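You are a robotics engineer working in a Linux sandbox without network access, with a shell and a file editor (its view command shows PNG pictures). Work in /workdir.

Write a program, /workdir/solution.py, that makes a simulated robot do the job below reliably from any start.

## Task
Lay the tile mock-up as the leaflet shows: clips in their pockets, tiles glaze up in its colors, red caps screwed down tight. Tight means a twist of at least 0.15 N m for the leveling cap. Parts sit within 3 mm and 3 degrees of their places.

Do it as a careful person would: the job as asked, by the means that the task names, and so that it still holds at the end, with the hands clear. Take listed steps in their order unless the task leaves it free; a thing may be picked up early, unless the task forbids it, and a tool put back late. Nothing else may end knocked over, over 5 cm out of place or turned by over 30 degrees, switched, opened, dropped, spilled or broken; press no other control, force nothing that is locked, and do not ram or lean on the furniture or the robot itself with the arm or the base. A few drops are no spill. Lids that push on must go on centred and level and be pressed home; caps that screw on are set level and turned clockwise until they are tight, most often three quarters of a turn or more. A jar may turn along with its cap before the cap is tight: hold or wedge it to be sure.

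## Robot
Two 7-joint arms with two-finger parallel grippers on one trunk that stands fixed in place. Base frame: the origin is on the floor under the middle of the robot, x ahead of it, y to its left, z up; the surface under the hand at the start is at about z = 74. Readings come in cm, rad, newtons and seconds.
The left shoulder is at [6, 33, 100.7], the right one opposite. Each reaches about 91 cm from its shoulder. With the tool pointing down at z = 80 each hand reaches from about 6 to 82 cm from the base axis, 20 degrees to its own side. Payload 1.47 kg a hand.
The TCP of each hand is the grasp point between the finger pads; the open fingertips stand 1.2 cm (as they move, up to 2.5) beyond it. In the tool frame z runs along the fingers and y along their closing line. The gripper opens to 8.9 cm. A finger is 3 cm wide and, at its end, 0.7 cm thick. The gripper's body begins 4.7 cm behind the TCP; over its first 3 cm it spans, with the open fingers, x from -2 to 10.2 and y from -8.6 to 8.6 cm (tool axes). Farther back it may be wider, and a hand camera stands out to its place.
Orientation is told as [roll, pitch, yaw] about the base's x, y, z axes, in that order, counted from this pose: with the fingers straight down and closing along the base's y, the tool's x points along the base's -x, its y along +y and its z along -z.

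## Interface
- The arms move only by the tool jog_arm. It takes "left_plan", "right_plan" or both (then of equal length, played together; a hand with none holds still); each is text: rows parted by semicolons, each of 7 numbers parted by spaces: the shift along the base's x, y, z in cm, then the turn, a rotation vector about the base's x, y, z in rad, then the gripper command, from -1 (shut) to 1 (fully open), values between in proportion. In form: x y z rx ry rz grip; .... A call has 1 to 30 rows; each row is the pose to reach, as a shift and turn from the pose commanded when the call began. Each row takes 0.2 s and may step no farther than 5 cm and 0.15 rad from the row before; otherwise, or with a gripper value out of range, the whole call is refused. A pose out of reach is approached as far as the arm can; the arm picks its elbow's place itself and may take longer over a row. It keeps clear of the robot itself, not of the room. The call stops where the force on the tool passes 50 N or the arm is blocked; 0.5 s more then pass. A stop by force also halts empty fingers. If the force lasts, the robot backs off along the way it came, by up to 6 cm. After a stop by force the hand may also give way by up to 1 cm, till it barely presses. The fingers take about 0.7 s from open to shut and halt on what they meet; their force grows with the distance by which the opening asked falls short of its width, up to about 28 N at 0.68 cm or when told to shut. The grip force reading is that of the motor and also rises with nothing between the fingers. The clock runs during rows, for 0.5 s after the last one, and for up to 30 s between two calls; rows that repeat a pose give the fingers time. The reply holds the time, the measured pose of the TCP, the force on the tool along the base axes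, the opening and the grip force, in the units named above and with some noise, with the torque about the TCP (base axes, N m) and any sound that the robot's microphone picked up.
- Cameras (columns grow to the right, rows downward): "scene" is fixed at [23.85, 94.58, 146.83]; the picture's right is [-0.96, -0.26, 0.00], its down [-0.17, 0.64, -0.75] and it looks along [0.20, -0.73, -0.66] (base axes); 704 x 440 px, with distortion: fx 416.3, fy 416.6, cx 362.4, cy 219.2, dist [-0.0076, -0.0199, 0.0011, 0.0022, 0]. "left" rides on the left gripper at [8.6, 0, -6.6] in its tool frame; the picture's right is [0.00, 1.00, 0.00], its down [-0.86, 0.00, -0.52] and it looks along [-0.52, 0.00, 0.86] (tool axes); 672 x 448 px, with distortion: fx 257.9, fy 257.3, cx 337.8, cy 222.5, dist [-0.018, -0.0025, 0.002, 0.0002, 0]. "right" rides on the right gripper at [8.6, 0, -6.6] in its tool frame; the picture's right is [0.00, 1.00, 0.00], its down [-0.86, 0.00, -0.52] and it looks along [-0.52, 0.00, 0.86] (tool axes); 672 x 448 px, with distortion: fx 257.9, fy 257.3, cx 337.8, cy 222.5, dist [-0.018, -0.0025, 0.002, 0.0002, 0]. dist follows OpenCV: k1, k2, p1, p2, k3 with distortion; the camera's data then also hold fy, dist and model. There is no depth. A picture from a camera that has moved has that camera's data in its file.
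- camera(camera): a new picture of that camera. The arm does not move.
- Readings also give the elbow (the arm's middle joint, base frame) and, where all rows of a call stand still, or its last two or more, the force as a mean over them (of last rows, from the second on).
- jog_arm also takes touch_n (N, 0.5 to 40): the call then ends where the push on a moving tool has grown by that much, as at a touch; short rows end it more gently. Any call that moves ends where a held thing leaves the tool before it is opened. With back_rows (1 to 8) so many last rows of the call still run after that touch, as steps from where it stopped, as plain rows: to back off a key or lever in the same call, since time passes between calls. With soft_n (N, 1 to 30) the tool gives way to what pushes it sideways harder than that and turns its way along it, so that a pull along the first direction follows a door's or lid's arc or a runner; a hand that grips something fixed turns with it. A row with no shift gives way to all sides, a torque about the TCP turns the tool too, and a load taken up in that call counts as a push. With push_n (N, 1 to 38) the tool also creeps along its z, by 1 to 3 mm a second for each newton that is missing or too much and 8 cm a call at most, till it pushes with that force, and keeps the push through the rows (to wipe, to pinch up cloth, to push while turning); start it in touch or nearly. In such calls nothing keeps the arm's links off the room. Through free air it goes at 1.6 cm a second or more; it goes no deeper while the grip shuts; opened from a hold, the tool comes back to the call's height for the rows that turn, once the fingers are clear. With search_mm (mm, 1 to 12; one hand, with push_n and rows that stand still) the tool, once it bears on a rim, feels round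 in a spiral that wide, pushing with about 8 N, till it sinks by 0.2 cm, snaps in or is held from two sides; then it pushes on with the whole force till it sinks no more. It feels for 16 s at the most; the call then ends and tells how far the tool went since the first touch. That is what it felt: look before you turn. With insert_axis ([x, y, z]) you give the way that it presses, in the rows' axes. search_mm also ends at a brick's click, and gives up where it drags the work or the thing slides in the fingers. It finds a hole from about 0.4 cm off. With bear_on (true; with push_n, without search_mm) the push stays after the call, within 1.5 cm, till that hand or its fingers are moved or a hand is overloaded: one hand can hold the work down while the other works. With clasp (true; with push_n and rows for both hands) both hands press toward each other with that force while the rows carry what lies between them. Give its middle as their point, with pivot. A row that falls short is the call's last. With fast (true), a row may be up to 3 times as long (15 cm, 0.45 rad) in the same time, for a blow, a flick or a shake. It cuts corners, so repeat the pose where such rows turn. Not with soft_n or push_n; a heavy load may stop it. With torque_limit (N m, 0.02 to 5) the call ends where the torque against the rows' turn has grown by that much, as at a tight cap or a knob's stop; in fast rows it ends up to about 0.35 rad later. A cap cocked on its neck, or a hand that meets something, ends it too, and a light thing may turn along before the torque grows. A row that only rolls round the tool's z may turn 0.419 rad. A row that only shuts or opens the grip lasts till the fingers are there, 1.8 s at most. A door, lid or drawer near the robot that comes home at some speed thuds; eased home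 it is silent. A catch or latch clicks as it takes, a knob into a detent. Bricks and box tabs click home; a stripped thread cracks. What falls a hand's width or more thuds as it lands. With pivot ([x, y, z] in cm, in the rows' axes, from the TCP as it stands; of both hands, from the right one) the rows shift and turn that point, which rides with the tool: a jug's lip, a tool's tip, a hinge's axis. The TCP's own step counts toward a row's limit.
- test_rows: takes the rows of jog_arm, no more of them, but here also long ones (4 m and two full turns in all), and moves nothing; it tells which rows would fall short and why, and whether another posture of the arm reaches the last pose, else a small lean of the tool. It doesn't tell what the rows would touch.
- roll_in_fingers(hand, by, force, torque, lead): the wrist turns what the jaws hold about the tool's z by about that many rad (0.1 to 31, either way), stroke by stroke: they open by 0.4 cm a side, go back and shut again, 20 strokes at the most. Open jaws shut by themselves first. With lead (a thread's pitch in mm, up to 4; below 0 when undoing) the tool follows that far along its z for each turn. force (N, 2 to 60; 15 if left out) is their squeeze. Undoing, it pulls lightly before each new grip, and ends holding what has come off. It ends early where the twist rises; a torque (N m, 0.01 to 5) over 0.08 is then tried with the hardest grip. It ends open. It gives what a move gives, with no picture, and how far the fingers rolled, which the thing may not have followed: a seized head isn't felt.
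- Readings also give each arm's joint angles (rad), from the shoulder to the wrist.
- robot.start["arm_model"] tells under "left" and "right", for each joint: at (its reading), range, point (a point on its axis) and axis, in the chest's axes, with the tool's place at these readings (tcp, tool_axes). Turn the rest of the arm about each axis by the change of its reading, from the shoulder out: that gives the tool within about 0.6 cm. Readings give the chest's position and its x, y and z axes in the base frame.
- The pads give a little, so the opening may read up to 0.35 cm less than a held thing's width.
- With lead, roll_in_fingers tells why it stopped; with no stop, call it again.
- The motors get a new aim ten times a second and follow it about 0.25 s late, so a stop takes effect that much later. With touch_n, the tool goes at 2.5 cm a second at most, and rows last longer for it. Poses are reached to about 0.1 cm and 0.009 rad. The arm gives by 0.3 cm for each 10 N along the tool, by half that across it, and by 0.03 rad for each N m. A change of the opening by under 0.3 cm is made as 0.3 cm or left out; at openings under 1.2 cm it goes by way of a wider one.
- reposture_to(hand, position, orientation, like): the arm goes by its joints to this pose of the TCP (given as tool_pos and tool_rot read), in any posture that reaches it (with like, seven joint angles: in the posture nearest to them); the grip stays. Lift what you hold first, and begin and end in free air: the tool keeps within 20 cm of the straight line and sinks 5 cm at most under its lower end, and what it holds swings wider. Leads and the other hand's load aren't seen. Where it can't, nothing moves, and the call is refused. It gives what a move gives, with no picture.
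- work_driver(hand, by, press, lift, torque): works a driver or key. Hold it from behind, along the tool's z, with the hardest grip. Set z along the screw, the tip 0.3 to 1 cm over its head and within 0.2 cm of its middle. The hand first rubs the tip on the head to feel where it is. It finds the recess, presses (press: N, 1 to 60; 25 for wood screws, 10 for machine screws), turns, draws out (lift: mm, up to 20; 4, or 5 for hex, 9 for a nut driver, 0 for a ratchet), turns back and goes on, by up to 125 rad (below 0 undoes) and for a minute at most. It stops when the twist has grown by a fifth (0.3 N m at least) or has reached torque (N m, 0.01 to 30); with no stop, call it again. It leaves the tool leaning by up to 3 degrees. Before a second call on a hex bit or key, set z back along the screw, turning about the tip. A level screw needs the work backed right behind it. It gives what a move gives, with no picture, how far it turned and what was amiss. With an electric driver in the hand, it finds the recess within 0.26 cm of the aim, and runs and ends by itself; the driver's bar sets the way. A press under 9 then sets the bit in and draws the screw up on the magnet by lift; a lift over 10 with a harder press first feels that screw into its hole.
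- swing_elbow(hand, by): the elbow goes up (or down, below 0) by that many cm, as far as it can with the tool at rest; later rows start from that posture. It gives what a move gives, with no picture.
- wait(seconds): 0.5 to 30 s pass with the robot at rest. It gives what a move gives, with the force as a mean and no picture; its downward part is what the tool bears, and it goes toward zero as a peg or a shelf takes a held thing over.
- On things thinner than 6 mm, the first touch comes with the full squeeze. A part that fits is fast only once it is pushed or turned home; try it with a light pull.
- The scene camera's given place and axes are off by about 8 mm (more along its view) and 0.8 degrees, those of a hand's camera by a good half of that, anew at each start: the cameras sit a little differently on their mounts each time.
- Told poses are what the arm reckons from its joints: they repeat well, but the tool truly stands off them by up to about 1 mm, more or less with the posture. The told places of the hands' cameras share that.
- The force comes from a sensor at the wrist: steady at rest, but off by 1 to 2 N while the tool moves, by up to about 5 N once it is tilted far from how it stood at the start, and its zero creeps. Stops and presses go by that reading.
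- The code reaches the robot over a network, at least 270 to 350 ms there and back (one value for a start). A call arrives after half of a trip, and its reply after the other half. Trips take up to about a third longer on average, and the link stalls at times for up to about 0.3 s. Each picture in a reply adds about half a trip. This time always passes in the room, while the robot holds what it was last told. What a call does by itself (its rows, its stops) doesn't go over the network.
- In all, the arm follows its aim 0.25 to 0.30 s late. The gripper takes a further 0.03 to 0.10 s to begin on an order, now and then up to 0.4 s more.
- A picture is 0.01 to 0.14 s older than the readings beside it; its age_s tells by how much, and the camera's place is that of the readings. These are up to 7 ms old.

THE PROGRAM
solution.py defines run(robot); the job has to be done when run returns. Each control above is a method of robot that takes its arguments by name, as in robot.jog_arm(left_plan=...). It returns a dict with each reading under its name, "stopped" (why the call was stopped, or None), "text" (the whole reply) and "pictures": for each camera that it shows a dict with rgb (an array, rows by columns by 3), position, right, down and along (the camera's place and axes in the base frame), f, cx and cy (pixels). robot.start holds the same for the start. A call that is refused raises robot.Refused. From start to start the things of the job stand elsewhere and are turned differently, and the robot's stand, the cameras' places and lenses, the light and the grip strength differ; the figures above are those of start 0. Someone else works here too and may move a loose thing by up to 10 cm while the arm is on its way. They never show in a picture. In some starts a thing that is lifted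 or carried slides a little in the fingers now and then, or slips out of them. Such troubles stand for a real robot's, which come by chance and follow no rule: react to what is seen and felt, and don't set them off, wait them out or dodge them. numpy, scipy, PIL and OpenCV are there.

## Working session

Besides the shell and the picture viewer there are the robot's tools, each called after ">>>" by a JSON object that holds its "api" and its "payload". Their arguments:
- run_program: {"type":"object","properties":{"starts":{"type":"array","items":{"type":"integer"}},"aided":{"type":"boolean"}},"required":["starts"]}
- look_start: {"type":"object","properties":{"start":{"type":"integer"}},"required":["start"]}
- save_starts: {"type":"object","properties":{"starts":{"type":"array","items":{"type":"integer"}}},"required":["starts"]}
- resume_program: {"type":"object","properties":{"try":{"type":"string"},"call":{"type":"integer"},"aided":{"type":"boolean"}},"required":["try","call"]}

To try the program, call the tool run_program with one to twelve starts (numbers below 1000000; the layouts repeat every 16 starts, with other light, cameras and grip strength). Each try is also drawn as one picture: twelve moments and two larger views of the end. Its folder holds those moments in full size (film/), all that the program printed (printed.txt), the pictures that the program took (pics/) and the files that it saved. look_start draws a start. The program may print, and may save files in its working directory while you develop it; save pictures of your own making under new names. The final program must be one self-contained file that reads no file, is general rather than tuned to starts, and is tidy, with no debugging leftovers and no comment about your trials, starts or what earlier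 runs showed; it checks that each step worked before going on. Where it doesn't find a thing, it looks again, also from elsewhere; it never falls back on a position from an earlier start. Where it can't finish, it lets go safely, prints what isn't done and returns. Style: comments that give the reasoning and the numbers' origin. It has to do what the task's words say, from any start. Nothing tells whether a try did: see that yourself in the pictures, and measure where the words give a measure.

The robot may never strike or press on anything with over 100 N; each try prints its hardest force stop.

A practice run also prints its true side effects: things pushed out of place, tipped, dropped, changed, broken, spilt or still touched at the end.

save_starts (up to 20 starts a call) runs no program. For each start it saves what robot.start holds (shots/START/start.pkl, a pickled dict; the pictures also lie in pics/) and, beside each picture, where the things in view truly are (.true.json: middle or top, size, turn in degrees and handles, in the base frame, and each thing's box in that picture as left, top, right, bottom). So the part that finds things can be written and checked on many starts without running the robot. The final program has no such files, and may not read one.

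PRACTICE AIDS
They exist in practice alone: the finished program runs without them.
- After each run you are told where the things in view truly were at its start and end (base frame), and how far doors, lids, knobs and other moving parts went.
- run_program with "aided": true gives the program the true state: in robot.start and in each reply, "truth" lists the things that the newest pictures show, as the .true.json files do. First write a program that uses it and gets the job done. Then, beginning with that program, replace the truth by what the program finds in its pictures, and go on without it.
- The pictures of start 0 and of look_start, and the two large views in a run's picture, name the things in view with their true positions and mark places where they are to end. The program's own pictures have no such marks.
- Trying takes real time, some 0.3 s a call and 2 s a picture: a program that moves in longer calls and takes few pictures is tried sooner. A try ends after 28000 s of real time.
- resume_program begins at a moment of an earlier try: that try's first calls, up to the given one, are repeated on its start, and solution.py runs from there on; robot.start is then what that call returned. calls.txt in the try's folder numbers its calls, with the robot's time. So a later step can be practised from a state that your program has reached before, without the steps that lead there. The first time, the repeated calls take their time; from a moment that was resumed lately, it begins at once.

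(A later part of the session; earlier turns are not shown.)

```bash
cd /workdir && sed -n 1,330p src/b_vision.py
```

```text
# --------------------------------------------------------------------------------------
# Pictures
# --------------------------------------------------------------------------------------

# Mixes of red, green and blue in which a thing is brighter than what lies round it.
CONTRAST = {"grey": (0.33, 0.34, 0.33), "white": (0, 0.2, 0.8), "clip": (0, 0.2, 0.8),
            "teal": (-1, 0.5, 0.5), "orange": (1, -1, 0), "yellow": (0.3, 0.7, -1),
            "cap": (0.7, -1.4, 0.4), "bore": (1, 0, 0), "board": (-1.4, 0, 1.6)}


def sample(image, pixels):
    """The image's values at an array of pixel places; 0 outside it."""
    shape = pixels.shape[:-1]
    grid = np.float32(pixels).reshape(shape[0], -1, 2)
    return cv2.remap(image, grid, None, cv2.INTER_LINEAR).reshape(shape + image.shape[2:])


def fill_hull(mask, pixels, value=1):
    hull = cv2.convexHull(np.int32(np.round(pixels * 8)))
    cv2.fillConvexPoly(mask, hull, value, shift=3)


def grown(mask, pixels):
    kernel = cv2.getStructuringElement(cv2.MORPH_ELLIPSE, (2 * pixels + 1, 2 * pixels + 1))
    return cv2.dilate(mask, kernel)


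class Camera:
    """What has been learnt about one camera in this start."""

    def __init__(self):
        self.mount = np.zeros(6)    # how it sits off its told pose, as for Pose.nudged
        self.calibrated = False
        self.wood = None            # the table's tint in its pictures


class View:
    """One picture and the camera's model. tool, opening and load belong to a hand's camera."""

    def __init__(self, picture, camera, tool=None, opening=None, load=()):
        self.camera, self.tool, self.opening, self.load = camera, tool, opening, load
        axes = np.array([picture[name] for name in ("right", "down", "along")], float)
        self.told = Pose(picture["position"], axes.T)
        self.pose = self.told.nudged(camera.mount)
        self.focal = np.array([picture["f"], picture.get("fy", picture["f"])])
        self.centre = np.array([picture["cx"], picture["cy"]])
        self.dist = np.array(picture.get("dist", np.zeros(5)), float)
        self.rgb = cv2.GaussianBlur(np.float32(picture["rgb"]), (0, 0), 0.6)
        self.channels = {}

    def project(self, points):
        local = self.pose.local(points)
        # The lens's polynomial folds back far outside the picture, so rays are held in.
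        flat = local[..., :2] / np.maximum(local[..., 2:], 1e-3)
        flat /= np.maximum(1, norm(flat) / 2.4)[..., None]
        x, y = flat[..., 0], flat[..., 1]
        k1, k2, p1, p2, k3 = self.dist
        r2 = x * x + y * y
        radial = 1 + r2 * (k1 + r2 * (k2 + r2 * k3))
        bent = np.stack([x * radial + 2 * p1 * x * y + p2 * (r2 + 2 * x * x),
                         y * radial + 2 * p2 * x * y + p1 * (r2 + 2 * y * y)], -1)
        return bent * self.focal + self.centre

    def channel(self, name):
        if name not in self.channels:
            self.channels[name] = self.rgb @ np.float32(CONTRAST[name])
        return self.channels[name]

    def clear(self, pieces=(), hide_load=True):
        """1 where the picture shows neither the fingers, their load nor the convex pieces."""
        mask = np.zeros(self.rgb.shape[:2], np.uint8)
        if self.tool is not None:
            for piece in finger_pieces(self.opening):
                fill_hull(mask, self.project(self.tool(piece)))
            # A mount that is still unknown, some 0.6 cm off, moves the fingers by 18 px.
            mask = grown(mask, 1 if self.camera.calibrated else 18)
        for piece in (*pieces, *(self.load if hide_load else ())):
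            if self.pose.local(piece)[:, 2].max() > 0:
                fill_hull(mask, self.project(piece))
        mask[[0, -1]] = mask[:, [0, -1]] = 1
        return np.float32(1 - grown(mask, 1))


class Plan:
    """A view laid flat onto the level plane at height z: rows run along y, columns along x."""

    def __init__(self, view, low, high, z, step, pieces=()):
        self.view, self.low, self.z, self.step = view, np.array(low, float), z, step
        x, y = np.meshgrid(*(np.arange(a, b, step) for a, b in zip(low, high)))
        self.points = np.dstack([x, y, np.full_like(x, z)])
        pixels = view.project(self.points)
        self.rgb = sample(view.rgb, pixels)
        self.seen = np.float32(sample(view.clear(pieces), pixels) > 0.99)

    def cells(self, points):
        """Where points off the plane appear on it, in columns and rows."""
        eye = self.view.pose.t
        scale = (eye[2] - self.z) / np.maximum(eye[2] - points[:, 2:], 0.5)
        return ((eye + (points - eye) * scale)[:, :2] - self.low) / self.step


def tint(rgb):
    """Log ratios red to green and blue to green, which hardly change with the light's level."""
    log = np.log(rgb + 4)
    return log[..., [0, 2]] - log[..., 1:2]


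# --------------------------------------------------------------------------------------
# Fitting a known shape to the edges in a picture
# --------------------------------------------------------------------------------------

# Points on a thing's edges, the edges' directions, and the ways to their brighter side.
Edges = namedtuple("Edges", "points along bright channel")
# share: the part of the edge points in view that the picture bears out; spread: the
# standard error of each of the pose's six numbers.
Fit = namedtuple("Fit", "pose share count spread")


def straight_edge(start, end, bright, channel, spacing=0.5):
    start, end = np.array(start, float), np.array(end, float)
    count = max(2, round(norm(end - start) / spacing))
    points = start + np.outer((np.arange(count) + 0.5) / count, end - start)
    return Edges(points, np.tile((end - start) / norm(end - start), (count, 1)),
                 np.tile(np.array(bright, float), (count, 1)), np.full(count, channel, "U8"))


def rectangle_edges(half_x, half_y, z, channel, spacing=0.5, hole=False):
    """The four sides, each with its outward direction. The rounded corners are left out."""
    for outward in np.array([(1, 0, 0), (0, 1, 0), (-1, 0, 0), (0, -1, 0)], float):
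        middle = outward * (half_x, half_y, 0) + z * UP
        half = np.cross(UP, outward) * (half_x - 0.25, half_y - 0.25, 0)
        bright = outward if hole else -outward
        yield straight_edge(middle - half, middle + half, bright, channel, spacing), outward


def round_edge(radius, z, channel, hole=False):
    points = circle(radius, z, 40)
    outward = points * (1, 1, 0) / radius
    return Edges(points, np.cross(UP, outward), outward if hole else -outward,
                 np.full(len(points), channel, "U8"))


def joined(edges):
    return Edges(*map(np.concatenate, zip(*edges)))


def some(edges, keep):
    return Edges(*(field[keep] for field in edges))


def placed(edges, pose):
    return Edges(pose(edges.points), edges.along @ pose.R.T, edges.bright @ pose.R.T,
                 edges.channel)


def behind(points, eye, piece, margin=0.12):
    """Which points lie within a convex piece's outline, as seen from the eye."""
    def flat(p):
        return np.float32((p - eye)[:, :2] / np.maximum(eye[2] - p[:, 2:], 0.5))
    corners = cv2.convexHull(flat(piece))[:, 0]
    sides = np.roll(corners, -1, 0) - corners
    inward = sides[:, ::-1] * (-1, 1) / (norm(sides)[:, None] + 1e-9)
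    return ((flat(points)[:, None] - corners) * inward).sum(2).min(1) > -margin / eye[2]


def part_edges(kind, eye):
    """The edges of a part that show clearly from the eye; all in the part's frame."""
    if kind == "clip":
        # The stem takes on the colour of what it stands on, so only the plate is used.
        # The plate's own sides may look white or dark, which matters from nearby.
        plate = joined(side for side, outward in rectangle_edges(*PLATE_HALF, PLATE_HEIGHT, kind, 0.2)
                       if norm(eye) > 28 or (eye - side.points[0]) @ outward < 0.15 * eye[2])
        return some(plate, ~behind(plate.points, eye, SHAPES[kind][1]))
    if kind == "cap":
        foot, top = round_edge(CAP_FLANGE, 0, kind), round_edge(CAP_BODY, CAP_HEIGHT, kind)
        near = ((foot.points - eye) * foot.bright).sum(1) > 0
        foot.points[~near, 2] = CAP_RIM
        return joined([some(foot, ~behind(foot.points, eye, SHAPES[kind][1])),
                       some(top, ~behind(top.points, eye, circle(CAP_FLANGE, 0))),
                       round_edge(CAP_BORE, CAP_HEIGHT, "bore", hole=True)])
    sides = []
    for side, outward in rectangle_edges(TILE_HALF_LENGTH[kind] - GLAZE_INSET,
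                                         TILE_HALF_WIDTH - GLAZE_INSET, TILE_HEIGHT, kind, 0.3):
        # Where a side faces the eye, colour ends with the glaze, but white with the light.
        if kind != "white" and (eye - side.points[0]) @ outward > 0:
            side.points[:, 2] -= GLAZE_DEPTH
        sides.append(side)
    return joined(sides)


def board_edges(eye):
    """The ribs, pockets, label and outline as seen from the eye; all in the board's frame."""
    edges = []
    for (start, end), side in product(RIBS, (-1, 1)):
        across = side * np.cross(UP, np.r_[np.subtract(end, start), 0])
        across /= norm(across)
        rib = straight_edge((*start, 0), (*end, 0), across, "grey", 0.8)
        # A rib's outline is its foot, or its ridge where that covers the foot.
        ridge = (rib.points - eye) @ across * RIB_HEIGHT / (eye[2] - RIB_HEIGHT) > RIB_HALF
        rib.points[ridge, 2] = RIB_HEIGHT
        rib.points[~ridge] += RIB_HALF * across
        gaps = np.abs(rib.points[:, None, :2] - POCKETS).max(2).min(1) < 2.1
        edges.append(some(rib, ~gaps))
    for x, y in POCKETS:
        for side, _ in rectangle_edges(*POCKET_HALF, 0, "grey", 0.4, hole=True):
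            edges.append(placed(some(side, abs(side.points[:, 1]) > 0.6), Pose((x, y, 0))))
    label = Pose((0, (LABEL_FRONT + LABEL_BACK) / 2, 0))
    for side, _ in rectangle_edges(LABEL_X, (LABEL_BACK - LABEL_FRONT) / 2, 0, "grey"):
        edges.append(placed(side, label))
    outline = Pose((0, (BOARD_FRONT + BOARD_BACK) / 2, 0))
    for side, outward in rectangle_edges(BOARD_X, (BOARD_BACK - BOARD_FRONT) / 2, 0, "board", 1):
        side = placed(side, outline)
        if (eye - side.points[0]) @ outward < 0:
            edges.append(side)
    return joined(edges)


def trace(view, edges, clear, reach):
    """Looks across each expected edge point, reach px to either side, for the real edge.

    Returns the places found, the directions looked along, which points are in view and at
    which of them an edge was found.
    """
    pixels = view.project(edges.points)
    along = view.project(edges.points + 0.02 * edges.along) - pixels
    along /= norm(along)[:, None] + 1e-9
    across = along[:, ::-1] * (-1, 1)
    bright = view.project(edges.points + 0.02 * edges.bright) - pixels
    across *= np.sign((bright * across).sum(1))[:, None]
    offsets = np.arange(-reach - 1, reach + 1.01, 0.25)
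    line = pixels[:, None] + across[:, None] * offsets[:, None]
    free = sample(clear, line) > 0.99
    middle = len(offsets) // 2
    in_view = free[:, middle - 4:middle + 5].all(1)
    profile = np.zeros(free.shape, np.float32)
    for name in np.unique(edges.channel):
        rows = edges.channel == name
        profile[rows] = sum(sample(view.channel(name), line[rows] + k * along[rows, None])
                            for k in (-1, 0, 1)) / 3
    slope = (profile[:, 4:] - profile[:, :-4]) * (free[:, 4:] & free[:, :-4])
    offsets = offsets[2:-2]
    peak = (slope * np.exp(-0.5 * (offsets / reach) ** 2))[:, 1:-1].argmax(1) + 1
    rows = np.arange(len(peak))
    for _ in range(2):      # the weighting shifts a peak a little, so climb to the true one
        peak = np.clip(peak + np.argmax([slope[rows, peak + k] for k in (-1, 0, 1)], 0) - 1,
                       1, len(offsets) - 2)
    before, top, after = (slope[rows, peak + k] for k in (-1, 0, 1))
    fine = np.clip(0.5 * (before - after) / np.minimum(before - 2 * top + after, -1e-6), -1, 1)
    # 4 grey levels a pixel is well over the grain and the wood's own figure.
    found = in_view & (top > 4) & (top >= np.maximum(before, after))
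    return pixels + across * (offsets[peak] + 0.25 * fine)[:, None], across, in_view, found


def solve(misfit, x, spread, scale):
    """Robust least squares of a misfit in pixels, with x held near 0 by a prior spread.

    Entries with a spread of 0 stay as they are. Returns x and its standard errors.
    """
    x, free = np.array(x, float), np.flatnonzero(spread)
    prior = np.diag(np.asarray(spread, float)[free] ** -2.0)
    first = misfit(x)
    jacobian = np.stack([(misfit(x + 1e-4 * step) - first) / 1e-4
                         for step in np.eye(len(x))[free]], 1)
    for _ in range(4):
        residual = misfit(x)
        # Neighbouring points share their errors, so each counts as good to 1 px only.
        weighted = jacobian.T / (1 + (residual / scale) ** 2) ** 2
        covariance = np.linalg.inv(weighted @ jacobian + prior)
        x[free] -= covariance @ (weighted @ residual + prior @ x[free])
    errors = np.zeros(len(x))
    errors[free] = np.sqrt(np.diag(covariance))
    return x, errors


def fit_edges(view, guess, edges_from, spread, clear, reaches=(6, 3, 2)):
    """Moves a pose, within a prior spread in its own axes, till its edges match the view."""
    x = np.zeros(6)
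    for reach in reaches:
        pose = guess.nudged(x)
        edges = edges_from(pose.local(view.pose.t))
        pixels, across, in_view, found = trace(view, placed(edges, pose), clear, reach)
        if found.sum() < 8:
            return Fit(guess, 0.0, 0, np.ones(6))
        points, pixels, across = edges.points[found], pixels[found], across[found]

        def misfit(step):
            return ((view.project(guess.nudged(step)(points)) - pixels) * across).sum(1)

        x, errors = solve(misfit, x, spread, max(0.8, reach / 2))
    count = int((abs(misfit(x)) < 1.0).sum())
    return Fit(guess.nudged(x), count / in_view.sum(), count, errors)


LYING = (0.5, 0.5, 0, 0, 0, 0.2)    # prior spread of a part that lies flat at a known height


def fit_part(view, part, spread=LYING, others=(), reaches=(6, 3, 2)):
    spread = np.array(spread, float)
    if part.kind == "cap":
        spread[5] = 0               # it is round
    return fit_edges(view, part.pose, lambda eye: part_edges(part.kind, eye), spread,
                     view.clear(others), reaches)


def fit_board(view, guess, spread, laid=(), others=(), reaches=(6, 3, 2)):
    """laid are the parts that sit on the board, with their poses in its frame."""
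    def edges_from(eye):
        edges = joined([board_edges(eye)] + [
            placed(part_edges(part.kind, part.pose.local(eye)), part.pose)
            for part in laid if part.kind in TILE_HALF_LENGTH])
        for piece in (piece for part in laid for piece in part.pieces()):
            lower = edges.points[:, 2] < piece[:, 2].max() - 0.3
            edges = some(edges, ~(lower & behind(edges.points, eye, piece)))
        return edges

    return fit_edges(view, guess, edges_from, spread, view.clear(others), reaches)


def calibrate(views, board, height_spread):
    """Finds a hand camera's mount and the board's pose from several views of the bare board.

    Each view's own fit gives the camera's pose over the board. Views that are turned
    against each other then part the mount's error from the board's place. Each view may
    also be off by the arm's own error. Returns the board's pose, or None.
    """
    camera = views[0].camera
    traced = []
    for view in views:
        fit = fit_board(view, board, (1, 1, 1, 0.02, 0.02, 0.03), reaches=(20, 12, 6, 3, 2))
        if fit.share > 0.6 and fit.count > 80:
```

```bash
cd /workdir && sed -n 331,640p src/b_vision.py
```

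```text
            edges = board_edges(fit.pose.local(view.pose.t))
            pixels, across, _, found = trace(view, placed(edges, fit.pose), view.clear(), 2)
            traced.append((view, edges.points[found], pixels[found], across[found]))
    if len(traced) < len(views) - 1:
        return None

    def misfit(x):
        parts = []
        for (view, points, pixels, across), slip in zip(traced, x[12:].reshape(-1, 3)):
            view.pose = view.told.shifted(slip).nudged(x[:6])
            parts.append(((view.project(board.nudged(x[6:12])(points)) - pixels) * across).sum(1))
        return np.concatenate(parts)

    spread = np.r_[0.5, 0.5, 1, [0.01] * 3, 2, 2, height_spread, 0, 0, 0.05,
                   [0.04] * 3 * len(traced)]
    x = np.zeros(len(spread))
    for scale in (30, 5, 1):
        x, _ = solve(misfit, x, spread, scale)
    # Had the board been moved between the views, no mount would suit them all.
    agreed = np.median(abs(misfit(x))) < 0.45 and abs(x[12:]).max() < 0.15
    if agreed:
        camera.mount, camera.calibrated = x[:6], True
    for view in views:
        view.pose = view.told.nudged(camera.mount)
    return board.nudged(x[6:12]) if agreed else None


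# --------------------------------------------------------------------------------------
# Searching a picture for the board, the leaflet and the parts
# --------------------------------------------------------------------------------------

WORKSPACE = ((12.0, -72.0), (102.0, 82.0))      # what the arms can get at, and some more


def correlate(image, kernel):
    return cv2.filter2D(image, -1, kernel, borderType=cv2.BORDER_CONSTANT)


def search_board(view, floor, laid=(), others=()):
    """Matches a drawing of the board, in every turn, to the view. Returns (score, pose)."""
    step, size = 0.4, 113
    plan = Plan(view, *WORKSPACE, floor, step, others)

    def lines(grey, seen):
        log = np.log(grey + 10) * seen
        near, far = (cv2.GaussianBlur(log, (0, 0), s) / (cv2.GaussianBlur(seen, (0, 0), s) + 1e-3)
                     for s in (1, 4))
        return np.clip(near - far, -0.3, 0.3) * seen

    def cells(points):
        return np.asarray(points)[:, :2] * 4 / step + 2 * size - 0.5

    # Drawn four times as fine, in the things' rough grey levels.
    drawing = np.full((4 * size, 4 * size), 150, np.float32)
    inside = np.zeros_like(drawing)
    fill_hull(inside, cells(list(product((-BOARD_X, BOARD_X), (BOARD_FRONT, BOARD_BACK)))))
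    fill_hull(drawing, cells(list(product((-LABEL_X, LABEL_X), (LABEL_FRONT, LABEL_BACK)))), 185)
    for ends in RIBS:
        fill_hull(drawing, cells(np.vstack([box(0.2, 0.2, 0, 0) + (*end, 0) for end in ends])), 50)
    for pocket in POCKETS:
        fill_hull(drawing, cells(box(*POCKET_HALF, 0, 0) + (*pocket, 0)), 45)
    greys = {"clip": 190, "white": 210, "teal": 90, "orange": 120, "yellow": 140, "cap": 70}
    for part in laid:
        fill_hull(drawing, cells(part.pieces()[0]), greys[part.kind])
    drawing, inside = (cv2.resize(image, (size, size), interpolation=cv2.INTER_AREA)
                       for image in (drawing, inside))
    pattern = lines(drawing, inside)
    picture = lines(plan.rgb.mean(2), plan.seen)
    best = (0.0, None)
    for degrees in range(0, 360, 3):
        matrix = cv2.getRotationMatrix2D((size // 2, size // 2), -degrees, 1)
        kernel, area = (cv2.warpAffine(image, matrix, (size, size)) for image in (pattern, inside))
        # A normalised correlation that counts unseen parts of the board against a match.
        energy = np.maximum(correlate(picture ** 2, area), 0.1 * (kernel ** 2).sum())
        score = correlate(picture, kernel) / np.sqrt(energy * (kernel ** 2).sum())
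        cell = np.unravel_index(score.argmax(), score.shape)
        if score[cell] > best[0]:
            best = (float(score[cell]), Pose.level(*plan.points[cell], math.radians(degrees)))
    return best


def leaflet_pattern():
    """Points on the sheet, in the leaflet's frame, and how light the print is there."""
    print_ = np.ones((298, 421), np.float32)        # mm, from the sheet's lower left corner
    step = np.array([(46, 246), (119, 231), (103, 186), (31, 201)])
    for index in range(7):
        fill_hull(print_, step + (134 * (index % 3), -87.5 * (index // 3)), 0.65 if index else 0.4)
    fill_hull(print_, np.array([(173, 87), (265, 69), (246, 12), (153, 31)]), 0.4)
    print_[10:80, 299:388] = 0.4                    # the view from above
    print_[274:292, 14:203] = 0.6                   # the title
    across, up = (a.ravel() for a in np.meshgrid(np.arange(6, 420, 17), np.arange(5, 297, 17)))
    points = SHEET(np.c_[np.zeros(len(up)), SHEET_WIDTH / 2 - across / 10, up / 10])
    return points, cv2.GaussianBlur(print_, (0, 0), 4)[up, across]


def search_leaflet(views, table, near=None):
    """Matches the leaflet's print to the views. Returns (score, pose).

    Without a pose to look near, it is sought all over the table, facing the robot.
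    """
    points, shades = leaflet_pattern()
    images = [(view, cv2.GaussianBlur(np.log(view.channel("white") + 10), (0, 0), 1.5),
               view.clear()) for view in views]

    def scores(places):
        cos, sin = np.cos(places[:, 2:]), np.sin(places[:, 2:])
        x, y, z = points.T
        world = np.dstack([places[:, :1] + cos * x - sin * y, places[:, 1:2] + sin * x + cos * y,
                           table + z + 0 * cos])
        total = np.zeros(len(places))
        for view, image, clear in images:
            pixels = view.project(world)
            seen = sample(clear, pixels) > 0.99
            count = seen.sum(1, keepdims=True) + 1e-6
            a, b = ((v - (v * seen).sum(1, keepdims=True) / count) * seen
                    for v in (sample(image, pixels), shades))
            match = (a * b).sum(1) / np.sqrt((a * a).sum(1) * (b * b).sum(1) + 1e-6)
            total += match * np.sqrt(count[:, 0] / len(points))
        return total / len(images)

    if near is None:
        grid = product(np.arange(50, 100, 1.5), np.arange(-30, 45, 1.5), np.arange(-0.5, 0.6, 0.1))
        places = np.array(list(grid))
        places = places[np.argsort(np.concatenate(
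            [scores(chunk) for chunk in np.array_split(places, 20)]))[-8:]]
    else:
        places = np.array([[*near.t[:2], near.yaw]])
    moves = np.array(list(product((-1, 0, 1), repeat=3))) * (1, 1, 0.06)
    for size in (1, 0.6, 0.4, 0.25, 0.15, 0.1):
        trials = places[:, None] + size * moves
        score = scores(trials.reshape(-1, 3)).reshape(len(places), -1)
        places = trials[np.arange(len(places)), score.argmax(1)]
    x, y, yaw = places[score.max(1).argmax()]
    return float(score.max()), Pose.level(x, y, table, yaw)


def leaflet_pieces(pose):
    """The sheet in strips (the lens bends its long edges), with the stand behind it."""
    strips = []
    for y, z in product(np.arange(-3, 3) * SHEET_WIDTH / 6, np.arange(4) * SHEET_HEIGHT / 4):
        front = SHEET(box(0.3, SHEET_WIDTH / 12 + 0.3, z - 0.4, z + SHEET_HEIGHT / 4 + 0.3)
                      + (0, y + SHEET_WIDTH / 12, 0))
        strips.append(pose(np.r_[front, front * (1, 1, 0) + (3, 0, 0)]))
    return strips


def wood_tint(view, board):
    """The table's tint, from a band round the board, where most of what shows is table."""
    plan = Plan(view, board.t[:2] - (14, 40), board.t[:2] + (14, 40), board.t[2] - BOARD_FLOOR, 0.5)
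    beside = (np.abs(board.local(plan.points)[..., :2]) > (BOARD_X + 2, 15)).any(2)
    return np.median(tint(plan.rgb[beside & (plan.seen > 0)]), 0)


def colour_maps(plan, board):
    """For each kind of part, and for the table, how much each cell has its colour (0 to 1).

    The tints are taken against the table's, which cancels the camera's and the light's
    cast. Each ramp lies in the gap between two of the things' tints.
    """
    red, blue = np.moveaxis(tint(plan.rgb) - plan.view.camera.wood, -1, 0)
    light = np.log(plan.rgb[..., 1] + 4)
    seen = plan.seen > 0
    wood = seen & (abs(blue - red) < 0.1) & (abs(red) < 0.1)
    level = np.median(light[wood]) if wood.sum() > 50 else 5.0
    lit = ramp(plan.rgb.max(2), 25, 45)     # tints of near black are only grain
    white = ramp(blue - red, 0.07, 0.17) * ramp(red, -0.45, -0.3) * ramp(light - level, -0.6, -0.3)
    # The board has the same tint as a white part; there only the lightness tells.
    local = board.local(plan.points)
    on_board = (abs(local[..., 0]) < BOARD_X + 1) & (abs(local[..., 1] + 0.6) < 14.1)
    if (on_board & seen).sum() > 50:
        grey = on_board & seen & (white > 0.5)
        floor = np.percentile(light[grey], 40) if grey.any() else level
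        white[on_board] *= ramp(light[on_board] - floor, 0.1, 0.22)
    maps = {"teal": ramp(red, -0.25, -0.42),
            "yellow": ramp(blue + red, -0.2, -0.4) * ramp(abs(red), 0.3, 0.2),
            "orange": ramp(red, 0.17, 0.28) * ramp(red, 0.78, 0.62),
            "cap": ramp(red, 0.55, 0.72), "white": white, "clip": white}
    maps["table"] = 1 - np.max(list(maps.values()), 0)
    return {kind: np.float32(value * lit * plan.seen) for kind, value in maps.items()}


class Search(Plan):
    """The search of one view for parts that rest at a height. hidden: pieces to leave out."""

    def __init__(self, view, board, height, hidden):
        eye = view.pose.t
        # Flatter than about 25 degrees, a look tells little.
        radius = min(70, 2.1 * (eye[2] - height))
        super().__init__(view, np.maximum(WORKSPACE[0], eye[:2] - radius),
                         np.minimum(WORKSPACE[1], eye[:2] + radius), height + 0.5, 0.2, hidden)
        self.height, self.hidden = height, hidden
        self.maps = colour_maps(self, board)

    def masks(self, part, corner=(0, 0), shape=None):
        """The cells that must have a part's colour, and those round it that must not."""
        masks = []
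        for piece in part.pieces():
            masks.append(np.zeros(shape or self.seen.shape, np.uint8))
            glazed = part.kind in TILE_HALF_LENGTH
            fill_hull(masks[-1], self.cells(piece[1::2] if glazed else piece) - corner)
        whole = np.max(masks, 0)
        inside = masks[0] * (1 - masks[1]) if part.kind == "clip" else whole
        return inside, grown(whole, 4) - grown(whole, 1)

    def share(self, name, mask):
        """How much of the mask's cells in view have a colour; 0 if few are in view."""
        return float((self.maps[name] * mask).sum() / max((self.seen * mask).sum(), 20))

    def is_gone(self, part):
        """Whether the bare table shows where the part was."""
        inside, _ = self.masks(part)
        return (norm(part.pose.t - self.view.pose.t) < 55 and self.share("table", inside) > 0.6
                and (self.seen * inside).sum() > 0.5 * inside.sum())

    def match(self, kind, place):
        """The best match of a part's outline near a place. Returns (score, pose)."""
        colour = self.maps[kind]
        if kind in TILE_HALF_LENGTH:
            colour = np.maximum(colour, self.maps["white"])     # glare whitens a glaze
        extent = {"clip": 3.0, "cap": 5.0}.get(kind) or TILE_HALF_LENGTH[kind] + 1.5
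        half, margin = round(extent / self.step) + 3, round(0.7 * extent / self.step)
        column, row = np.round((place - self.low) / self.step).astype(int)
        place = np.r_[self.low + self.step * np.array([column, row]), self.height]
        size = 2 * (half + margin) + 1
        images = [np.pad(image, half + margin)[row:row + size, column:column + size]
                  for image in (colour, self.seen)]
        best = (0.0, None)
        for yaw in np.radians(np.arange(0, 180, {"cap": 180, "clip": 9}.get(kind, 4))):
            inside, outside = self.masks(Part(kind, Pose.level(*place, yaw)),
                                         (column - half, row - half), (2 * half + 1,) * 2)
            sums = [cv2.matchTemplate(image, np.float32(mask), cv2.TM_CCORR)
                    for mask in (inside, outside) for image in images]
            # 70 % of the part and half of its surroundings must be in view to count in full.
            score = (sums[0] / np.maximum(sums[1], 0.7 * inside.sum())
                     - sums[2] / np.maximum(sums[3], 1)) * ramp(sums[3] / outside.sum(), 0, 0.5)
            j, i = np.unravel_index(score.argmax(), score.shape)
            if score[j, i] > best[0]:
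                shift = self.step * np.array([i - margin, j - margin, 0])
                best = (float(score[j, i]), Pose.level(*(place + shift), yaw))
        return best

    def has_colour(self, part):
        inside, outside = self.masks(part)
        if part.kind not in ("white", "clip"):
            return self.share(part.kind, inside) > 0.12
        # The floor and the stand have the tint of white, but don't stand out as lighter.
        light = [np.median(self.rgb[..., 2][mask * self.seen > 0]) if (mask * self.seen).any()
                 else 0 for mask in (inside, outside)]
        return light[0] > 1.12 * light[1] and all(
            self.share(other, inside) < 0.1 for other in ("teal", "orange", "yellow"))

    def refined(self, part):
        """The part fitted to the picture's edges, or None if they don't bear it out."""
        # A clip's plate is nearly square; only its edges tell which way the stem runs.
        turns = (0, math.pi / 2) if part.kind == "clip" else (0,)
        fit = max((fit_part(self.view, Part(part.kind, part.pose * Pose.level(0, 0, 0, yaw)),
                            others=self.hidden, reaches=(5, 3, 2)) for yaw in turns),
                  key=lambda fit: fit.share)
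        fitted = Part(part.kind, fit.pose, part.score * fit.share,
                      norm(fit.pose.t - self.view.pose.t))
        if fit.share > 0.55 and norm(fit.pose.t - part.pose.t) < 1 and self.has_colour(fitted):
            return fitted
        return None

    def parts(self):
        found = []
        for kind in STOCK:
            least, most = {"clip": (3, 45), "cap": (6, 120)}.get(kind) or (
                1.5 * TILE_HALF_LENGTH[kind], 50 * TILE_HALF_LENGTH[kind])
            width = 9 if kind == "white" else 3     # clips and streaks are too thin for tiles
            blobs = cv2.morphologyEx(np.uint8(self.maps[kind] > 0.5), cv2.MORPH_OPEN,
                                     np.ones((width, width)))
            _, _, stats, centres = cv2.connectedComponentsWithStats(blobs)
            for area, centre in zip(stats[1:, 4] * self.step ** 2, centres[1:]):
                if least < area < most:
                    score, pose = self.match(kind, self.low + centre * self.step)
                    part = score > 0.45 and self.refined(Part(kind, pose, score))
                    if part and part.score > 0.45 and part.distance < 70:
                        found.append(part)
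        # Two parts can't lie in one place; a spot of glare on a tile may pass for a clip.
        found.sort(key=lambda part: -part.score - 0.3 * (part.kind != "clip"))
        kept = []
        for part in found:
            if not any(overlap(part, other) for other in kept):
                kept.append(part)
        return kept


def overlap(a, b):
    """Whether two parts' footprints share more than a sliver."""
    outlines = [cv2.convexHull(np.float32(part.pieces()[0][:, :2])) for part in (a, b)]
    return cv2.intersectConvexConvex(*outlines)[0] > 2.0
```

```bash
cd /workdir && cat src/c_motion.py
```

```text
# --------------------------------------------------------------------------------------
# Moving the arms
# --------------------------------------------------------------------------------------

DOWN = np.diag([-1.0, 1.0, -1.0])   # the tool's axes at roll = pitch = yaw = 0
FULL_OPENING = 8.9
# From the arm's model: the last joint lies 24.7 cm behind the TCP and 7.6 cm off the
# wrist's centre, which the stretched arm holds 64.9 cm from the shoulder.
HAND_LENGTH, WRIST_OFFSET, ARM_SPAN = 24.7, 7.6, 63.3
MOST_TWIST = 2.45                   # the last joint ends at 3.05; the rest is the elbow's play
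CARRY = 6.0                         # clears a cap on the board, which stands 5.1 cm high


# A way to hold a part: its pose in the tool's frame, its width between the fingers, and how
# much worse that is than the best way.
Hold = namedtuple("Hold", "kind pose width cost")


class Setback(Exception):
    """A step didn't work; the caller looks again and tries anew."""


class Lost(Setback):
    def __init__(self, kind, arm):
        super().__init__(f"the {kind} slipped out of the {arm.side} hand")
        self.kind, self.arm, self.place = kind, arm, arm.pose.t


def tool_pose(position, yaw, lean=0.0):
    """The tool pointing down, then leant about its closing line so that its camera rises."""
    return Pose(position, turn(yaw * UP) @ turn((0, lean, 0)) @ DOWN)


def lean_of(tool):
    return math.asin(np.clip(tool.R[2, 0], -1, 1))


class Obstacle:
    """A box on a pose, or with a radius an upright cylinder."""

    def __init__(self, pose, half_x, half_y, height, radius=0.0):
        self.pose, self.radius = pose * Pose((0, 0, height / 2)), radius
        self.half = np.array([half_x, half_y, height / 2])

    def distance(self, points):
        outside = np.maximum(np.abs(self.pose.local(points)) - self.half, 0)
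        return np.hypot(np.maximum(norm(outside[..., :2]) - self.radius, 0), outside[..., 2])


def part_obstacles(part):
    if part.kind == "clip":
        return [Obstacle(part.pose, *PLATE_HALF, PLATE_HEIGHT),
                Obstacle(part.pose, *STEM_HALF, CLIP_HEIGHT)]
    if part.kind == "cap":
        return [Obstacle(part.pose, 0, 0, 0.5, CAP_FLANGE),
                Obstacle(part.pose, 0, 0, CAP_HEIGHT, CAP_BODY)]
    return [Obstacle(part.pose, TILE_HALF_LENGTH[part.kind], TILE_HALF_WIDTH, TILE_HEIGHT)]


def leaflet_obstacle(pose):
    """A block behind the sheet, thick enough to take in the stand."""
    return Obstacle(pose * SHEET * Pose((9, 0, -1)), 9, SHEET_WIDTH / 2, SHEET_HEIGHT + 1)


def clearance(spheres, obstacles):
    """The least gap between spheres (rows of x, y, z, radius) and obstacles."""
    return min((float((obstacle.distance(spheres[..., :3]) - spheres[..., 3]).min())
                for obstacle in obstacles), default=math.inf)


def finger_spheres(tool, opening):
    """Points round the fingers' square ends, and spheres up their length."""
    tip = finger_length(opening)
    spheres = np.array([(x * (1.5 - radius), side * (opening / 2 + out), tip - back, radius)
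                        for back, out, radius in ((0, 0, 0), (0, 0.75, 0), (0.9, 0.4, 0.4),
                                                  (1.7, 0.5, 0.5), (2.5, 0.6, 0.6), (3.4, 0.7, 0.7))
                        for x in (-1, -0.5, 0, 0.5, 1) for side in (-1, 1)])
    return carried(tool, spheres)


def part_spheres(kind):
    """Points all over a part's surface, about 1.3 cm apart at the most."""
    points = []
    for piece in SHAPES[kind]:
        low, high = piece.min(0), piece.max(0)
        grid = product(*(np.linspace(a, b, 2 + int((b - a) / 1.3)) for a, b in zip(low, high)))
        points += list(piece if kind == "cap" else grid)
    return np.c_[points, np.zeros(len(points))]


def carried(pose, spheres):
    return np.c_[pose(spheres[:, :3]), spheres[:, 3]]


class Arm:
    def __init__(self, robot, side):
        self.robot, self.side = robot, side
        self.sign = 1 if side == "left" else -1
        chest = Pose(robot.start["chest position"], np.array(robot.start["chest axes"], float).T)
        self.shoulder = chest(robot.start["arm_model"][side]["point"][1])
        self.camera = Camera()
        self.read(robot.start)
        self.aim = self.pose            # the commanded pose, from which rows are counted
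        self.asked_opening = self.opening
        self.load = None                # the Hold on what the fingers carry

    def read(self, reply):
        self.reply = reply
        angles = Rotation.from_euler("xyz", reply[self.side + "_tool_rot"])
        self.pose = Pose(reply[self.side + "_tool_pos"], angles.as_matrix() @ DOWN)
        self.opening = reply[self.side + "_width"]
        self.force = np.array(reply[self.side + "_force"])
        return reply

    def view(self, reply=None):
        reply = reply or self.robot.camera(camera=self.side)
        load = Part(self.load.kind, self.pose * self.load.pose).pieces() if self.load else ()
        return View(reply["pictures"][self.side], self.camera, self.pose, self.opening, load)

    # ---- what the arm can do ----

    def bearing(self, position):
        return math.atan2(position[1] - self.shoulder[1], position[0] - self.shoulder[0])

    def twist(self, tool):
        """The tool's yaw from where its camera faces away from the shoulder.

        That is the middle of the last joint's range.
        """
        return wrap(tool.yaw - self.bearing(tool.t) - math.pi)

    def twisted(self, position, twist, lean=0.0):
        return tool_pose(position, self.bearing(position) + math.pi + twist, lean)

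    def wrist(self, tool):
        """The last joint and the wrist's centre, with the arm in one plane with the tool."""
        joint = tool((0, 0, -HAND_LENGTH))
        outward = (joint - self.shoulder) @ tool.R * (1, 1, 0)
        return joint, joint - WRIST_OFFSET * tool.R @ outward / norm(outward)

    def spare_reach(self, tool):
        """How many cm the arm has to spare at a pose; below 0 where it can't take it."""
        joint, centre = self.wrist(tool)
        x, y, _ = (joint - centre) @ tool.R
        span = norm(centre - self.shoulder)
        # Nearer than 17 cm the arm is folded up.
        if max(abs(math.atan2(y, x)), abs(self.twist(tool))) > MOST_TWIST or span < 17:
            return -math.inf
        return ARM_SPAN - span

    def spheres(self, tool, opening):
        """The hand above the fingers, its camera, the wrist and the forearm as spheres."""
        tip, half = finger_length(opening), opening / 2
        hand = np.array([(0, half + 1.4, tip - 5.6, 1.8), (0, -half - 1.4, tip - 5.6, 1.8),
                         (0, half + 1.5, -7.5, 2.7), (0, -half - 1.5, -7.5, 2.7),
                         (8.6, 0, -6.9, 2.5), (6, 0, -10.5, 2.5), (-4.5, 0, -13, 3.0),
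                         (0, 0, -10, 5.2), (0, 0, -15, 5.2), (0, 0, -20, 5.2)])
        joint, centre = self.wrist(tool)
        back = (self.shoulder - centre) / norm(self.shoulder - centre)
        arm = np.array([joint, centre, centre + 9 * back, centre + 18 * back])
        return np.r_[carried(tool, hand), np.c_[arm, [6.5] * 4]]

    # ---- moves ----

    def call(self, control, **arguments):
        try:
            return self.read(control(**arguments))
        except self.robot.Refused as refusal:
            raise Setback(f"refused: {refusal}") from refusal

    def play(self, poses, openings, **options):
        """Runs rows through the poses. Returns the reply."""
        rows = []
        for pose, opening in zip(poses, openings):
            grip = np.clip(2 * opening / FULL_OPENING - 1, -1, 1)
            row = (*(pose.t - self.aim.t), *turn_vector(pose.R @ self.aim.R.T), grip)
            rows.append(" ".join(f"{value:.4f}" for value in row))
        reply = self.call(self.robot.jog_arm, **{self.side + "_plan": ";".join(rows)}, **options)
        self.asked_opening = openings[-1]
        # Where a call ends early or falls short, the robot counts on from where it is.
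        arrived = not reply["stopped"] and self.is_at(poses[-1]) and "push_n" not in options
        self.aim = poses[-1] if arrived else self.pose
        return reply

    def is_at(self, pose):
        """Within about twice what the joints' steps leave over."""
        return (norm(pose.t - self.pose.t) < 0.25
                and norm(turn_vector(pose.R @ self.pose.R.T)) < 0.018)

    def line(self, goal, step, start=None):
        """Poses from the aim to the goal, each within a row's limits of the one before."""
        start = start or self.aim
        shift, rotation = goal.t - start.t, turn_vector(goal.R @ start.R.T)
        count = max(1, math.ceil(norm(shift) / step), math.ceil(norm(rotation) / 0.146))
        return [Pose(start.t + shift * k, turn(rotation * k) @ start.R)
                for k in np.arange(1, count + 1) / count]

    def follow(self, poses, opening=None):
        """Moves through free air."""
        opening = self.asked_opening if opening is None else opening
        ahead = list(poses)
        while ahead:
            # 20 rows keep a call's turn under half a turn, where a rotation vector wraps.
            rows = [row for start, goal in zip([self.aim] + ahead, ahead)
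                    for row in self.line(goal, 4.5, start)]
            rows, ahead = rows[:20], rows[20:]
            stopped = self.play(rows, [opening] * len(rows))["stopped"]
            self.check_load()
            if stopped:
                raise Setback(f"{self.side} arm stopped: {stopped}")
        if not self.is_at(poses[-1]):
            rows = self.line(poses[-1], 3)[:20]
            self.play(rows, [opening] * len(rows))
            self.check_load()
            if not self.is_at(poses[-1]):
                raise Setback(f"{self.side} arm falls short of {poses[-1].t.round(1)}")

    def move(self, goal, opening=None, step=3.0):
        self.follow(self.line(goal, step), opening)

    def feel(self, goal, step=0.5, expected=0.0):
        """Moves slowly toward the goal. Returns whether it was stopped by a touch.

        The force reading is off by up to 2 N on the move, so a touch is 5 N, and counts only
        if it comes twice at one place or within the expected distance of the goal.
        """
        stop = None
        for _ in range(5):
            rows = self.line(goal, max(step, norm(goal.t - self.aim.t) / 29))[:30]
            stopped = self.play(rows, [self.asked_opening] * len(rows), touch_n=5)["stopped"]
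            self.check_load()
            if not stopped:
                return False
            if norm(self.pose.t - goal.t) < expected or (
                    stop is not None and norm(self.pose.t - stop) < 0.15):
                break
            stop = self.pose.t
        return True

    def check_load(self):
        """The pads give by up to 0.35 cm, but empty fingers shut all the way."""
        if self.load is not None and self.opening < max(0.15, self.load.width - 0.6):
            kind, self.load = self.load.kind, None
            raise Lost(kind, self)

    def set_opening(self, opening):
        self.play([self.aim], [opening])

    def route(self, goal, obstacles, opening):
        """Rows to the goal that keep the hand, and what it holds, off the obstacles.

        The twist runs evenly, so the last joint stays in its range. Where the straight
        way is barred, the hand draws back toward the robot.
        """
        joint = self.sign * self.reply[self.side + "_joint angles"][6]
        start = np.r_[self.aim.t, joint + wrap(self.twist(self.aim) - joint), lean_of(self.aim)]
        end = np.r_[goal.t, self.twist(goal), lean_of(goal)]

        def gap(tool):
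            spheres = [self.spheres(tool, opening), finger_spheres(tool, opening)]
            if self.load is not None:
                spheres.append(carried(tool * self.load.pose, part_spheres(self.load.kind)))
            return clearance(np.vstack(spheres), obstacles)

        least = min(1.5, gap(self.aim) - 0.2, gap(goal) - 0.2)
        for back in (None, 0, 5, 10, 15, 20, 28):
            stops = [start, end]
            if back is not None:
                x = min(start[0], end[0]) - back
                stops[1:1] = [np.r_[x, start[1:]], np.r_[x, end[1:]]]
            poses = []
            for a, b in zip(stops, stops[1:]):
                swing = abs(b[3] - a[3] + self.bearing(b) - self.bearing(a))
                count = max(1, math.ceil(norm(b[:3] - a[:3]) / 4),
                            math.ceil(math.hypot(swing, b[4] - a[4]) / 0.14))
                while True:     # the bearing runs unevenly along a line near the shoulder
                    leg = [self.twisted(s[:3], *s[3:]) for s in np.linspace(a, b, count + 1)]
                    if all(norm(turn_vector(p.R @ q.R.T)) < 0.145 for p, q in zip(leg, leg[1:])):
                        break
                    count += 1
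                poses += leg[1:]
            if min(map(gap, poses)) > least:
                return poses[:-1] + [goal]
        raise Setback(f"no clear way for the {self.side} arm")
```

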